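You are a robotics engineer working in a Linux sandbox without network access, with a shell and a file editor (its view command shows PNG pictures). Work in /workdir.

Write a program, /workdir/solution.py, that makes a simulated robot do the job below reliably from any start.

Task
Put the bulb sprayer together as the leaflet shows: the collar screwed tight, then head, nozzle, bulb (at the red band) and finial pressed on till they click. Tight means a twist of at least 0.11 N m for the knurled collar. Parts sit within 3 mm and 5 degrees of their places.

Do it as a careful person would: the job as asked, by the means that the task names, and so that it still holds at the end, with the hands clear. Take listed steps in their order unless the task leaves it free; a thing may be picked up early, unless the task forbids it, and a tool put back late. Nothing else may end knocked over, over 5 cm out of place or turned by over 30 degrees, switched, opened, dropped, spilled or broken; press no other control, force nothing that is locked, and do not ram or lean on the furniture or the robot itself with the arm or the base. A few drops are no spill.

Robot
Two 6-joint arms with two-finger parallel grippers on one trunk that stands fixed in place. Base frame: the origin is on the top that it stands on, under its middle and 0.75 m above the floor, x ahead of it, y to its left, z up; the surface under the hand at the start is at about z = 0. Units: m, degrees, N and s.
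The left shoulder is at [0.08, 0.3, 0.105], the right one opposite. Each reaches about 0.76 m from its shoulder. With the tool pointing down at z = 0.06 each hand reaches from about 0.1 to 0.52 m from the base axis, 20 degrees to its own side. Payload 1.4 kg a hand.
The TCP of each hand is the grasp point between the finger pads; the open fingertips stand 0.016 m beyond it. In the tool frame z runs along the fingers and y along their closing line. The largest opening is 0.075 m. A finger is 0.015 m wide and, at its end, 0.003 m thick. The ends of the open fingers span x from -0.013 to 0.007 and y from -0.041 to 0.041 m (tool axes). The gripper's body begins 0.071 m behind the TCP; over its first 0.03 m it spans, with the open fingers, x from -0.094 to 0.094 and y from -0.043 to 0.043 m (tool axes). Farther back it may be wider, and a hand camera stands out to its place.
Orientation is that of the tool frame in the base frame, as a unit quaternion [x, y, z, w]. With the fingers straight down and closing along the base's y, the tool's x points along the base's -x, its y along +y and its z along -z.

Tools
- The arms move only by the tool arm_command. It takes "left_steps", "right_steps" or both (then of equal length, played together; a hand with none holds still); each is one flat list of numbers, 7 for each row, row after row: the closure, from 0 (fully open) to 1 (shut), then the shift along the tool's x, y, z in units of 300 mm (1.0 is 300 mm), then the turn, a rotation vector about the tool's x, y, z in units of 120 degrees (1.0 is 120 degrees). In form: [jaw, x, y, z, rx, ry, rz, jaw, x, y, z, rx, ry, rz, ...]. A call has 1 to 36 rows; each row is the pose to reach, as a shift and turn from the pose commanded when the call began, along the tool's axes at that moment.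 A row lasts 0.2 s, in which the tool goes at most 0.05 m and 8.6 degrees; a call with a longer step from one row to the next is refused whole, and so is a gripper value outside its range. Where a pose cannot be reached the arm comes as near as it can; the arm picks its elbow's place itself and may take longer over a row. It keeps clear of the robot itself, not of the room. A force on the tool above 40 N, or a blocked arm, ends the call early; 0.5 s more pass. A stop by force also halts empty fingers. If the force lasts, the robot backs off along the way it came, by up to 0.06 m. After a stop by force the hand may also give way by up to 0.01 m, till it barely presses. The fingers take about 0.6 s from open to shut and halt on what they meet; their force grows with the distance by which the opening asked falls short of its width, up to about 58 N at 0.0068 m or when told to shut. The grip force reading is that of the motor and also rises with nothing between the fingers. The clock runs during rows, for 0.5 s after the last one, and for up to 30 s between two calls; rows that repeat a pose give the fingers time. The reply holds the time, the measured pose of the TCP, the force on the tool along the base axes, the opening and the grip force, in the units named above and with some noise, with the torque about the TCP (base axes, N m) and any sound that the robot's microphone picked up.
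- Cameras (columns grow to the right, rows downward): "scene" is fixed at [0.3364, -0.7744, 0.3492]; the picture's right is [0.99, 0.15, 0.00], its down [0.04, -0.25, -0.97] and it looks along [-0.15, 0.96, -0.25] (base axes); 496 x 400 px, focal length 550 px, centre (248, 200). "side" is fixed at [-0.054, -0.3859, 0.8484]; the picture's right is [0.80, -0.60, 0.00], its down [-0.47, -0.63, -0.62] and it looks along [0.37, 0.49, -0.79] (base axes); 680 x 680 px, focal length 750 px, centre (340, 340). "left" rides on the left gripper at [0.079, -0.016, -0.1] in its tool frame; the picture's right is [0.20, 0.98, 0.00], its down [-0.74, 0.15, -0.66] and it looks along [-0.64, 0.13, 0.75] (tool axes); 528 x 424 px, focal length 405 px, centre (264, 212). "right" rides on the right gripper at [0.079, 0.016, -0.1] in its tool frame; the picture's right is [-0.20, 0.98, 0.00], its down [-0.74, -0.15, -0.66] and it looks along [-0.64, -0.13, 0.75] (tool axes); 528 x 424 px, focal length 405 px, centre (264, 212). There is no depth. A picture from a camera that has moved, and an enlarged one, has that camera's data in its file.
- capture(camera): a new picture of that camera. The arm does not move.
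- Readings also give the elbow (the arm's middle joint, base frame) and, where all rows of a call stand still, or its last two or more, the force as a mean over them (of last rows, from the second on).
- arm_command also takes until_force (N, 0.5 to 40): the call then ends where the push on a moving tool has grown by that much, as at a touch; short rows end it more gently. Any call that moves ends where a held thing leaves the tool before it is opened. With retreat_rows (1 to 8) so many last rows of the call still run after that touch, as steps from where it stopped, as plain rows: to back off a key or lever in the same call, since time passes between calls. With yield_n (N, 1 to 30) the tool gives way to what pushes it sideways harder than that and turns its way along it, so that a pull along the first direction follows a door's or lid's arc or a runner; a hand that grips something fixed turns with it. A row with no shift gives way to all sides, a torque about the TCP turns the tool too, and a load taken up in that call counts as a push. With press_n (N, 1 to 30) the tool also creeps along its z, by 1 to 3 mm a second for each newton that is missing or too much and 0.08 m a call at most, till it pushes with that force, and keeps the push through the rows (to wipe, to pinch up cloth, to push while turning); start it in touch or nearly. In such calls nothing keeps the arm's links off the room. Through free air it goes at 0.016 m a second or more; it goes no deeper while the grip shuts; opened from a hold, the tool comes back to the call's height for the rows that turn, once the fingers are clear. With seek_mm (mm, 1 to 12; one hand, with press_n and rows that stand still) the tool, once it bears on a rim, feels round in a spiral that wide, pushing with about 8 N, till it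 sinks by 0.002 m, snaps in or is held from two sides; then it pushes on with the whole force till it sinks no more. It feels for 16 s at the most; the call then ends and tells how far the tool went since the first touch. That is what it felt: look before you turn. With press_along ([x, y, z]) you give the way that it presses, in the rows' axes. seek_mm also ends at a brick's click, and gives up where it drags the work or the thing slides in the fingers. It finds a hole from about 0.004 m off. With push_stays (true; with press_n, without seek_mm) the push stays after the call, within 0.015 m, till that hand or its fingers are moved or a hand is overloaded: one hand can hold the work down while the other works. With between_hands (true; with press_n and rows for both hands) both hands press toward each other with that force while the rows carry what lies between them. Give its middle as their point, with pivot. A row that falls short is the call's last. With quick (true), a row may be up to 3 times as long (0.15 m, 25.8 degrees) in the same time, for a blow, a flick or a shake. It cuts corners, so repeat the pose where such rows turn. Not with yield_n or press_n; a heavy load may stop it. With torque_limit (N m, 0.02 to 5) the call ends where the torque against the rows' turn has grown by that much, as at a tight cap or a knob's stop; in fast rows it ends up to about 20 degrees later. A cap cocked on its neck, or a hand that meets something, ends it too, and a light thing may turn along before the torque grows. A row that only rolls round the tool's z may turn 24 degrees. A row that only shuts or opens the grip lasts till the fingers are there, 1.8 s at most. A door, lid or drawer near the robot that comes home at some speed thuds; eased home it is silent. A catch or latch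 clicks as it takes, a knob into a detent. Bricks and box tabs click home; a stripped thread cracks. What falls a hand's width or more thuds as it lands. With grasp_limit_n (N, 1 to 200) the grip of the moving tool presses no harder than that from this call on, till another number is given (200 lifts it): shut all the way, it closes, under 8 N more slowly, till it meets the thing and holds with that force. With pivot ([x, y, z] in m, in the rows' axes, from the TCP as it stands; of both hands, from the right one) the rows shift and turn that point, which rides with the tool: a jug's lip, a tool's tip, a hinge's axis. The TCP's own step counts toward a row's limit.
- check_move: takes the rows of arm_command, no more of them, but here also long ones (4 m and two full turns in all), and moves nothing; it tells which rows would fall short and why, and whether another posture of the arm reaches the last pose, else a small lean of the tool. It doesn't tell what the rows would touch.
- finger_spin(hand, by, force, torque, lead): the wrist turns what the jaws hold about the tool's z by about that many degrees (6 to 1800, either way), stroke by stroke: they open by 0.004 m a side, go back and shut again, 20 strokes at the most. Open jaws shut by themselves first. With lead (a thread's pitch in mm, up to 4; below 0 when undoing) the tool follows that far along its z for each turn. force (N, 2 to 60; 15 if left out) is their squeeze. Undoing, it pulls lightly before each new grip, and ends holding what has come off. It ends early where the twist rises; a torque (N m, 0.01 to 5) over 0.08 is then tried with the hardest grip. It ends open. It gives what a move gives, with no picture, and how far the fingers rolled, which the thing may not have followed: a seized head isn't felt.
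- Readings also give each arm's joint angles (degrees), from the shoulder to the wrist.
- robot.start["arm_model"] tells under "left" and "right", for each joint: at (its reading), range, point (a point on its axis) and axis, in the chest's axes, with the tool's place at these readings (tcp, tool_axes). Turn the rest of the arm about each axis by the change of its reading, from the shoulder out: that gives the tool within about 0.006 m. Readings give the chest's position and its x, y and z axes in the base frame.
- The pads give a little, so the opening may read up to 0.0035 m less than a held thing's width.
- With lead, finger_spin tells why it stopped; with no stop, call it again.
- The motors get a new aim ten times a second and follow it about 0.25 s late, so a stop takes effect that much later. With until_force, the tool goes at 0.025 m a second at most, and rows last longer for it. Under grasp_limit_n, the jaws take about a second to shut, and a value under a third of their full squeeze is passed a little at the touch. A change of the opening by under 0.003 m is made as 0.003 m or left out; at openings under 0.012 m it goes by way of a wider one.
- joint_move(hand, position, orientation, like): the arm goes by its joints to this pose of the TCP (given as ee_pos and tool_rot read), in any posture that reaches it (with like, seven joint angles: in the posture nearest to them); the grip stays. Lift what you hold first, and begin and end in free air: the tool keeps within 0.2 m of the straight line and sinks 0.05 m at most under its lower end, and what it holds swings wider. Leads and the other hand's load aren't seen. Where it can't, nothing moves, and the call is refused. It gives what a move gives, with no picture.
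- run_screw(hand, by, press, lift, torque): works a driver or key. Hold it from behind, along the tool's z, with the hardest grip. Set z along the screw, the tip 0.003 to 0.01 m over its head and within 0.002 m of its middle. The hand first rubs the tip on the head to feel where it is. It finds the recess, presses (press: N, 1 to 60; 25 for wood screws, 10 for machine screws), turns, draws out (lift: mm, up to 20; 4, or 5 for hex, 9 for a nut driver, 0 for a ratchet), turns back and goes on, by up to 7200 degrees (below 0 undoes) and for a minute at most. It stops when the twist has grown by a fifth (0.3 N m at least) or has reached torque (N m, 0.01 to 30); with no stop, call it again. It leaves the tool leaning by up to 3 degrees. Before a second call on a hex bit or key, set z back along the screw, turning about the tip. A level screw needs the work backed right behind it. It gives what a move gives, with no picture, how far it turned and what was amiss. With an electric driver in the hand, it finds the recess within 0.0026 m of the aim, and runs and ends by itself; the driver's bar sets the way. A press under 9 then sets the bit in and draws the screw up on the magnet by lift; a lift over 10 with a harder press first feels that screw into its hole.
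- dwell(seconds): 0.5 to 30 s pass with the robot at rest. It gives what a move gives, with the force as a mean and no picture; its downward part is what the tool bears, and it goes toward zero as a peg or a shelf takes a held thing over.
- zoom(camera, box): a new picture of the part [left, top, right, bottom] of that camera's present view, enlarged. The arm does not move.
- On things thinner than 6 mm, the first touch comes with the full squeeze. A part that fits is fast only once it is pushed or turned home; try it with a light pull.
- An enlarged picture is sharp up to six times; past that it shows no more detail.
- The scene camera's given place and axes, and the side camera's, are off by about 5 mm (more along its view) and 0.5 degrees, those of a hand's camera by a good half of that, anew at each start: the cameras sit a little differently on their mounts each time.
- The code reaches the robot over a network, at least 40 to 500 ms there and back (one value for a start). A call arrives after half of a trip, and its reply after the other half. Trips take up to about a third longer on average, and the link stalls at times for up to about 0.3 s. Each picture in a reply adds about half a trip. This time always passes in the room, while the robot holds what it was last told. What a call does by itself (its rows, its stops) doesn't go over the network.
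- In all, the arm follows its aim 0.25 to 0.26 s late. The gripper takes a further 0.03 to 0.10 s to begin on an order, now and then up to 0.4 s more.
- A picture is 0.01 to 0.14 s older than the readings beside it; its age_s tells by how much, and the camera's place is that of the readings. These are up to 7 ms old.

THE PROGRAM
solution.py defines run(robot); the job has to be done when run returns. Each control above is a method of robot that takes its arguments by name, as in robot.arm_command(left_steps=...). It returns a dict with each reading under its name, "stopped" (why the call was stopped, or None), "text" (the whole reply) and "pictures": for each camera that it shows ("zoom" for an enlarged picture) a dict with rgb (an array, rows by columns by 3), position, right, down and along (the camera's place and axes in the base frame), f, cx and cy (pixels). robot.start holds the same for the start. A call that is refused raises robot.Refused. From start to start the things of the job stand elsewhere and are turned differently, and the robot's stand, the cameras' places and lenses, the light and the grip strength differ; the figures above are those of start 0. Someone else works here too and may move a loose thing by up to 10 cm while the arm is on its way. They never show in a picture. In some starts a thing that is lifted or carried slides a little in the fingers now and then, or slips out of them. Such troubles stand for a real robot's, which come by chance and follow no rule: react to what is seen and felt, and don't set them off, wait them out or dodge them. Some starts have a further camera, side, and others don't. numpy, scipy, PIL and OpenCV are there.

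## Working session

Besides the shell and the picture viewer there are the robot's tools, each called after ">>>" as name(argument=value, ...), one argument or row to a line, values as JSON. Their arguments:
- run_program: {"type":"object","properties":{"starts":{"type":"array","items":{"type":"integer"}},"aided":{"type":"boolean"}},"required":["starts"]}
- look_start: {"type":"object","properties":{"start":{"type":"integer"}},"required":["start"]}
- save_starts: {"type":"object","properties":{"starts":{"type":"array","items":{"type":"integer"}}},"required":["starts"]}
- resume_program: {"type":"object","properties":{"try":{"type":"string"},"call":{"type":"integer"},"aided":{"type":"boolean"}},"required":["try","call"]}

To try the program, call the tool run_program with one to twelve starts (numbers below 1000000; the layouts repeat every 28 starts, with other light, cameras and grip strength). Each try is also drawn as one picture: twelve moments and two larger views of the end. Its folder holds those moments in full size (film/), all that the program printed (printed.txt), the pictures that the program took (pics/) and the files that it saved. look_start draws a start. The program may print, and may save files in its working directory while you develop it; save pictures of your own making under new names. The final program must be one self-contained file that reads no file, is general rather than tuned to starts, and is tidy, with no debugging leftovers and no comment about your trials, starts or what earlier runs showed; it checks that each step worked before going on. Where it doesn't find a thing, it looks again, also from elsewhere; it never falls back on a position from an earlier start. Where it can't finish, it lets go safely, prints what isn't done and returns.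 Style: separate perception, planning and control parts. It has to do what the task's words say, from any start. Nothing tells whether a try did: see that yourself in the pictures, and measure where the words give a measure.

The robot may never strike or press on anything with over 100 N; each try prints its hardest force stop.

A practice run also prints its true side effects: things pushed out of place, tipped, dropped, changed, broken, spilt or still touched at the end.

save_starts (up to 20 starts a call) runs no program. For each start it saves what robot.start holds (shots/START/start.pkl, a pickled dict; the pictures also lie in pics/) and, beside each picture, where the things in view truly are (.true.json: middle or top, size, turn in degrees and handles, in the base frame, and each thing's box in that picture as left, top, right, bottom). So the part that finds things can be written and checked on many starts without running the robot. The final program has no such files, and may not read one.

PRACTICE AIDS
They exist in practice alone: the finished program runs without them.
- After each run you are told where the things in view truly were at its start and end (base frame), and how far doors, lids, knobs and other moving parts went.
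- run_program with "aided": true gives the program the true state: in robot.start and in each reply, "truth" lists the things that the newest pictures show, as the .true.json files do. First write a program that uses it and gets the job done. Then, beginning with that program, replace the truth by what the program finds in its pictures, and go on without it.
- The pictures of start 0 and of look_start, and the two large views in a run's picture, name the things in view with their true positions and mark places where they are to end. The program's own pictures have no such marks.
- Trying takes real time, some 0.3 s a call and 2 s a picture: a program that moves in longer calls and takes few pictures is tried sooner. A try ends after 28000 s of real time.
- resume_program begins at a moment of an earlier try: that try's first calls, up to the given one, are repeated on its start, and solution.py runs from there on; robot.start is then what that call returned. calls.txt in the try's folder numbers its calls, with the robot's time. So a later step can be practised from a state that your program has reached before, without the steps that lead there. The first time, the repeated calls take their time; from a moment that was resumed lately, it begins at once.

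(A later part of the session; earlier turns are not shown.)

```bash
cd /workdir; diff <(cat src/[a-z]_*.py) tmp/final.py | grep "^>" | cut -c3- | head -330
```

```text
LINK_MASSES = [(1, 1.2, (0, 0, 0.13)), (2, 1.0, (0.12, 0, 0.03)), (3, 0.45, (0.017, 0, -0.074)),
               (5, 0.7, (-0.005, 0, -0.06))]
    return pose([0.0787, -0.0164 * side, -0.1003],
                axes([-0.6427, 0.1332 * side, 0.7545], np.array([0.2031 * side, 0.9792, 0])))
            found.append(np.column_stack([self._spun(rz, phi), tangent, inward,
                                          np.tile([material, beyond, crisp], (len(phi), 1))]))
                facing = [self.normal[k, 0] * (far * np.cos(phi - bearing) - r) + self.normal[k, 1] * (eye[2] - z) > 0
                          for k in (i - 1, i)]
                        add((r, z), phi[use], self._spun((1, 0), phi[use] + np.pi / 2), self._spun(way, phi[use]),
                            material, beyond)
        return apply(self.placed,
                     np.vstack([self._spun(rz, np.radians(np.arange(0, 360, 22.5))) for rz in self.rz if rz[0]]))
                                              self._spun(normal, phi) @ self.placed[:3, :3].T,
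                                              np.full(len(phi), material)]))
REST_TILTS = {"flacon": (0,), "ring": (0, 90), "tube": (83.5, 104), "collar": (0, 180, 90), "head": (101, 0),
              "nozzle": (90,),
    grid = np.stack(np.meshgrid(*(np.linspace(a, b, 2 + int((b - a) / spacing)) for a, b in zip(low, high))),
                    -1).reshape(-1, 3)
FIXTURES = [np.vstack([box_points(np.array(low) * MM, np.array(high) * MM, 3.5 * MM) for low, high in boxes])
            for boxes in (
SEATS = {"ring": pose(Z * 55.7 * MM), "tube": pose(Z * 78 * MM), "collar": pose(Z * 67.2 * MM),
         "head": pose(Z * HEAD_SEAT),
         "bulb": pose([CROSS_HALF - PIN_LENGTH, 0, HEAD_SEAT + CROSS_HEIGHT], axes(X, Z)),
         "finial": pose(Z * (HEAD_SEAT + 30.8 * MM))}
TRAVEL = {"ring": 22.3 * MM, "tube": 60 * MM, "collar": 30.8 * MM, "head": 14.8 * MM, "nozzle": PIN_LENGTH,
          "bulb": PIN_LENGTH, "finial": 6.7 * MM}
FINGER_OUTLINE = np.array([[7, 23.7, -51], [7, 7.6, -11.8], [7, 2.7, 15], [7, 1.5, 15.5], [7, 0.1, 15.6],
                           [-4.5, 0.2, 15.5],
    beyond = np.stack([np.maximum(x - FINGER_FRONT, FINGER_BACK[0, 0] - x),
                       np.maximum(-y, y - np.interp(z, *FINGER_THICKNESS)),
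    rods = [(0, (0, 0, -70), (0, 0, -70), 44, 1), (0, (10, 0, -10), (10, 0, -10), 52, 1),
            (1, (0, 0, 60), (0, 0, 264), 43, 5),
            (3, (0, 0, -74), (60, 0, -74), 38, 2), (3, (45, 0, -25), (45, 0, -25), 36, 1),
            (6, (-44, 0, -135), (-44, 0, -100), 38, 2),
            (6, (0, 0, -108), (60, -12 * SIDE[hand], -108), 14, 4),
            (6, (86, -16 * SIDE[hand], -104), (86, -16 * SIDE[hand], -104), 23, 1)]
            glints = cv2.GaussianBlur(np.abs(bright - cv2.GaussianBlur(bright, (0, 0), self.f / 160)), (0, 0),
                                      self.f / 250)
            spacing = np.clip(max(min(shape.radius, body.extent) * 12 / count, 3 / view.scale_at(T[:3, 3])),
                              0.6 * MM, 2.5 * MM)
            rows.append(np.column_stack([apply(T, local[:, :3]), local[:, 3:6] @ T[:3, :3].T,
                                         local[:, 6:9] @ T[:3, :3].T, local[:, 9:]]))
        score = self.crisp @ self.strength(self.view.channels(max(0.8, 0.5 * step)), self.pixels[:, None] + grid,
                                           max(1.0, 0.7 * step))[0]
        use = np.flatnonzero((facing > 0.3) & (materials != NONE) & view.shows(view.project(points))
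                             & (norm(points - body.centre) < body.extent))
            slope[:, 6 * len(movers) + b * len(views) + v] = slope[:, 6 * b:6 * b + 3] @ (body.centre
                                                                                          - view.pose[:3, 3])


        return solve_joints(hand, inverse(base) @ T) - np.degrees(terms[:6] + terms[6:12] * [0, 5, 3, 0.3, 0, 0]
                                                                  + terms[12:18] * [0, 1, 1, 0, 0, 0])
        points = np.column_stack([np.interp(shares, np.arange(len(FINGER_OUTLINE)), c)
                                  for c in FINGER_OUTLINE.T]) + Y * gap / 2
            self.sights.append((view.state.hand, *self._levers(view.state),
                                np.concatenate([flat, np.ones_like(flat[..., :1])], -1), view.f))
        rays, focal = np.vstack([sight[3]
                                 for sight in self.sights]), np.array([sight[4] for sight in self.sights])[owner]
        ends = (cameras[:, None, :3, 3]
                + ways * (BOARD_TOP - cameras[:, None, 2:3, 3]) / np.minimum(ways[..., 2:], -1e-3))[..., :2]
        use = (np.abs(middle_at - outward[border] @ self.board[:2])
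               < 0.04) & (np.abs((heading - yaw + 45) % 90 - 45) < 12)
        x = gauss_newton(residuals, np.r_[self.board, self.terms["left"], self.terms["right"]],
                         np.r_[0.1, 0.1, 20, self.SIGMA, self.SIGMA],
    GRID = np.stack(np.meshgrid(np.arange(-0.06, 0.47, STEP), np.arange(-0.42, 0.47, STEP), [0], indexing="ij"),
                    -1)[:, :, 0]
        cells = np.clip(np.rint((points - self.GRID[0, 0])[:, :2] / self.STEP).astype(int), 0,
                        np.array(self.GRID.shape[:2]) - 1)
        votes = sum(weight * sample(sum(float(share) * marks for share, marks in zip(shape.shares, view.marks())
                                        if share), view.project(points))
        votes = votes / (sum(self.weights) + 0.3) * ((self.GRID - self.board[:3, 3]) @ self.board[:3, 0]
                                                     < BOARD_HALF[0] + 0.012)
            cells = np.clip(np.rint((apply(T, other.skin[:, :3]) - self.GRID[0, 0])[:, :2] / self.STEP).astype(int), 0,
                            np.array(votes.shape) - 1)
            total += (view.marks()[materials, at[..., 1], at[..., 0]]
                      * weights[:, None]).sum(-1) / weights.sum(-1)[:, None]
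            poses = np.array([resting(name, place, tilt, yaw, spin)
                              for spin in ((0, 180) if name == "head" and tilt else [0])
        body = Body(members, T,
                    information([5 * MM, 5 * MM, 2.5 * MM], [0.5, 0.5, 6] if name == "flacon" else 6), 4 * MM)
        rating = np.sqrt(body.support * self.likeness(name, body.pose[None], views,
                                                      np.zeros((1, 3)))[0, 0]) * (1 - 0.3 / len(views) ** 2)
        inside = any(other.distance(apply(inverse(place) @ body.pose, SHAPES[name].skin[:, :3])).min() < -4 * MM
                     for other, place in others)
            views = self._views_of(np.unravel_index(np.argmin(norm(self.GRID - T[:3, 3] * [1, 1, 0])),
                                                    self.GRID.shape[:2]))
                fits = [self._fit(name, members, T, views, others)
                        for T in self.guesses(name, members, self.ground[cell], views)]
        return [(shape, T @ place) for name, T in self.poses.items() if name not in skip
                for shape, place in self.members(name)]
        return pose(apply(seat, Z * short),
                    turn_between(T[:3, 2], seat[:3, 2]) @ T[:3, :3]) @ inverse(self.held[hand][1])
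                Body(self.members("flacon"), F, information([3 * MM, 3 * MM, 1.5 * MM], [0.5, 0.5, 3]), 5 * MM,
                     mouth, 0.026)]
        eye.balls = np.vstack([covering_balls(hand, tool)[ARM_BALLS[hand][0] < 4],
                               covering_balls(OTHER[hand], self.hands[OTHER[hand]][0]), MAST])
        return np.minimum(np.minimum(points[..., 2] - self.floor, easel),
                          box_distance(local, [*-BOARD_HALF, -1], [*BOARD_HALF, 0]))
            return np.min([gripper_distance(local, gap)]
                          + [shape.distance((local - T[:3, 3]) @ T[:3, :3]) for shape, T in load], axis=0)
            return (np.minimum((apart - (radii + ARM_MARGINS)[:, None])[:, links > 0].min(1),
                               from_hand(rows, things[:, :3])) - things[:, 3]).min(1)
        from_self = np.minimum(from_hand(every, centres[:, own]),
                               norm(centres[:, own] - centres[:, -1:]) - radii[-1]) - radii[own]
                                  (self.cost,
                                   off_best / 25 + (depth / PAD_DEPTHS[-1]) ** 2 + 0.3 * (grip is not grips[0]))):
        self.tools, self.kind, self.width, self.cost, self.final = map(np.array, (self.tools, self.kind, self.width,
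                                                                                  self.cost, self.final))
        return forward(hand, np.nan_to_num(solve_joints(hand, tools) - read
                                           + np.clip(read, JOINT_LOW + 3, JOINT_HIGH - 3)))
        steps = norm(np.diff(rough[:, :3, 3],
                             axis=0)), Rotation.from_matrix(inverse(rough[:-1, :3, :3]) @ rough[1:, :3, :3]).magnitude()
                    lines = ((j, self._sweep(hand, corners[short[-1]], corners[j]))
                             for j in range(len(corners) - 1, short[-1] + 1, -1))
        corners = next(([a, b]
                        for (a, _), (b, _) in pairs if free_part(line := self._sweep(hand, a, b)) == len(line)), None)
        out, back = (next(line for q, line in side if q is corner)
                     for side, corner in ((outs, corners[0]), (ins, corners[-1])))
        cameras = pose(targets - R[:, :, 2] * draw(*distances)[:, None],
                       R @ turn(X, draw(-16, 8)) @ turn(Y, draw(-20, 20)))
            tools = tools[self._alone(hand, floor=floor).clearance(tools,
                                                                   FULL_GAP) > 0.025][:120] if len(tools) else tools
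        worth = np.array([self.shown(hand, tool, points) for tool in tools]) * ramp(cdist(cameras[:, :3, 3], points),
                                                                                    0.55, 0.3)
            tools = self.viewpoints(OTHER[hand], bodies[0].centre,
                                    lambda rays: ramp(norm(np.cross(rays, ray)), -0.1, 0.6),
            doubts = np.array([doubt([own, ahead.eye(OTHER[hand], tool, berth=3 * MM)], bodies, seat[:3, 2])
                               for tool in tools])
            costs[rows[pick]] = 2 * ramp(clear[pick], 2.5 * MM,
                                         0) + ramp(clear[pick], 15 * MM, 0) + 2 * ramp(margins[pick], 15, 3) ** 2
        costs = self.costs(Room(self.scene, hand), tools, self.scene.hands[hand][1],
                           seat[:3, 2] * (TRAVEL[name] + HOVER))
            self._grasps["brace", name] = Grasps([grip], [(shape, inverse(frame) @ T)
                                                          for shape, T in scene.members("flacon")[-2:]])
        alone = self.costs(Room(scene, other, skip=[name]), tools, grasps.width, -tools[:, :3, 2] * STANDOFF,
                           tools[:, 2, 2] < -0.2, False) + grasps.cost
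        rows, gap, pairs = np.argsort(alone)[:min(np.isfinite(alone).sum(),
                                                  500)], scene.hands[hand][1] + 2 * JAW_ROOM, []
            best = min(best, (total + doubt(eyes, ahead.scene.mating(hand, name), way) / (0.1 * MM), seated, k),
                       key=lambda option: option[0])
        fine = (self.margin(hand, tools)
                > 6) & (Room(self.scene, hand, skip=["flacon"]).clearance(tools, width + 2 * JAW_ROOM) > 5 * MM)
        grid = np.stack(np.meshgrid(np.arange(-0.08, 0.041, 0.01), np.arange(-0.22, 0.221, 0.01), [0]),
                        -1).reshape(-1, 3)
        things = np.vstack([apply(T, shape.hull) for shape, T in self.scene.solids([name])]
                           + [apply(self.scene.board, p) for p in FIXTURES])
        costs = self.costs(self._alone(hand), shifted(tools, np.outer(lifts, Z)), gap, Z * STANDOFF,
                           (tools[:, 2, 2] < -0.1) & (lifts < 0.015))
                    onward = np.array([min((costs[h] + ahead[h]).min() for h in HANDS)
                                       for _, costs in rests]) + REGRASP_COST
                        table = np.array([grasps.by_kind(costs[h])
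                                          for _, costs in rests]) + onward[:, None] + grasps.cost
                        lays[h], ahead[h] = np.where(table.min(0) < ahead[h], table.argmin(0),
                                                     lays[h]), np.minimum(table.min(0), ahead[h])
            firsts = pose(middle + way * (((hull - middle) @ way).min() - 0.013)
                          - R[:, :, 2] * (FINGER_TIP - 2 * MM), R)
            costs += self.costs(room, shifted(firsts, way * (SHOVE + 8 * MM)), width, -way * SHOVE,
                                np.isfinite(costs), False)
                costs += min(self._at_rest(h, name, shifted(T, way * SHOVE)).min()
                             for h in HANDS) + 6 * ramp(from_feet, 0.12, 0.06)
    return q + np.degrees(np.linalg.lstsq(np.vstack([J * weights[:, None], np.eye(6) / np.radians(0.04)]), wanted,
                                          rcond=None)[0])
            self.states[hand] = ArmState(hand, read_joints(hand, self.reply), self.ways[hand],
                                         self.reply[f"{hand}_finger_gap"])
        self.clicks += any("click" in line or "snap" in line
                           for line in reply["text"].split("\n") if line.startswith("heard"))
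        reply = self.call("arm_command", **{f"{hand}_steps": self._rows(hand, q, self.closure[hand])
                                            for hand, q in joints.items()}, **options)
            if stopped and (self.reply["stopped"]
                            or norm((self.tool(hand) - tools[:first + self.ROWS][-1])[:3, 3]) > 0.015):
            strayed = any(norm(np.cross(off[:3], way)) > 6 * MM or norm(off[:3]) > 0.015
                          or norm(off[3:]) > np.radians(6) for off in offs.values())
        route = self.planner.route(hand, goal,
                                   self.rig.gap(hand)) if norm((goal - self.rig.tool(hand))[:3, 3]) > 0.03 else None
        hints = [last] * (last is not None
                          and name != "flacon") + ([scene.seat(name)] if name in SEATS and last is not None else [])
                views += self.scan(hand, points, (0.01 + ramp(points[:, 1] * SIDE[hand], -0.16, -0.06))
                                   / (0.3 + finder.shown(points)), count)
        body = Body(self.scene.members(name), T,
                    information([4 * MM, 4 * MM, 0.6 * MM], [0.3, 0.3, 3] if upright else [2, 2, 10]), 7 * MM)
        part, base = fit_pair([own, other], [part, base], scene.solids([name, "flacon"]), tool @ pose(Z * 9 * MM),
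                              tool @ self.taken[hand])
        in_hand = twisted(in_hand, np.r_[0, 0, 0, np.cross(in_hand[:3, :3] @ across, Y)],
                          apply(in_hand, pick.grasp[:3, 3]))
            if self.admits(pick.hand, shifted(np.array([tool] * 3), np.outer([STANDOFF, STANDOFF / 2, -2 * MM], Z)),
                           pick.width + 2 * JAW_ROOM):
                self.travel(pick.hand, line_between(self.rig.tool(pick.hand),
                                                    shifted(self.rig.tool(pick.hand), axis * (TRAVEL[name] + HOVER))))
            self.rig.steer(hand, scene.aimed(hand, name, short), apply(seat, Z * short), seat[:3, 2],
                           0.5 * MM, 2.5 * MM)
        self.rig.straight(hand, shifted(self.rig.tool(hand), -self.scene.seat(name)[:3, 2] * way), step=5 * MM,
                          until_force=8)
                tools = self.planner.stroke(hand, COLLAR_HEIGHT, COLLAR_WIDTH,
                                            yaw + across + np.linspace(0, wanted, 2 + int(abs(wanted) / 8)))
            self.scene.held[hand] = "flacon", inverse(self.rig.tool(hand)) @ pose(self.scene.poses["flacon"][:3, 3],
                                                                                  F[:3, :3])
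        for step in [functools.partial(self.regroup, False)] * 2 + [functools.partial(self.park, hand)
                                                                    for hand in HANDS * 2]:
STEPS = [("finding the parts", Job.survey), ("the ring", Job.fit, "ring"), ("the dip tube", Job.fit, "tube"),
         ("the collar", Job.fit, "collar"),
         ("tightening the collar", Job.tighten, "collar"), ("the head", Job.fit, "head"),
         ("the nozzle", Job.fit, "nozzle"),
```

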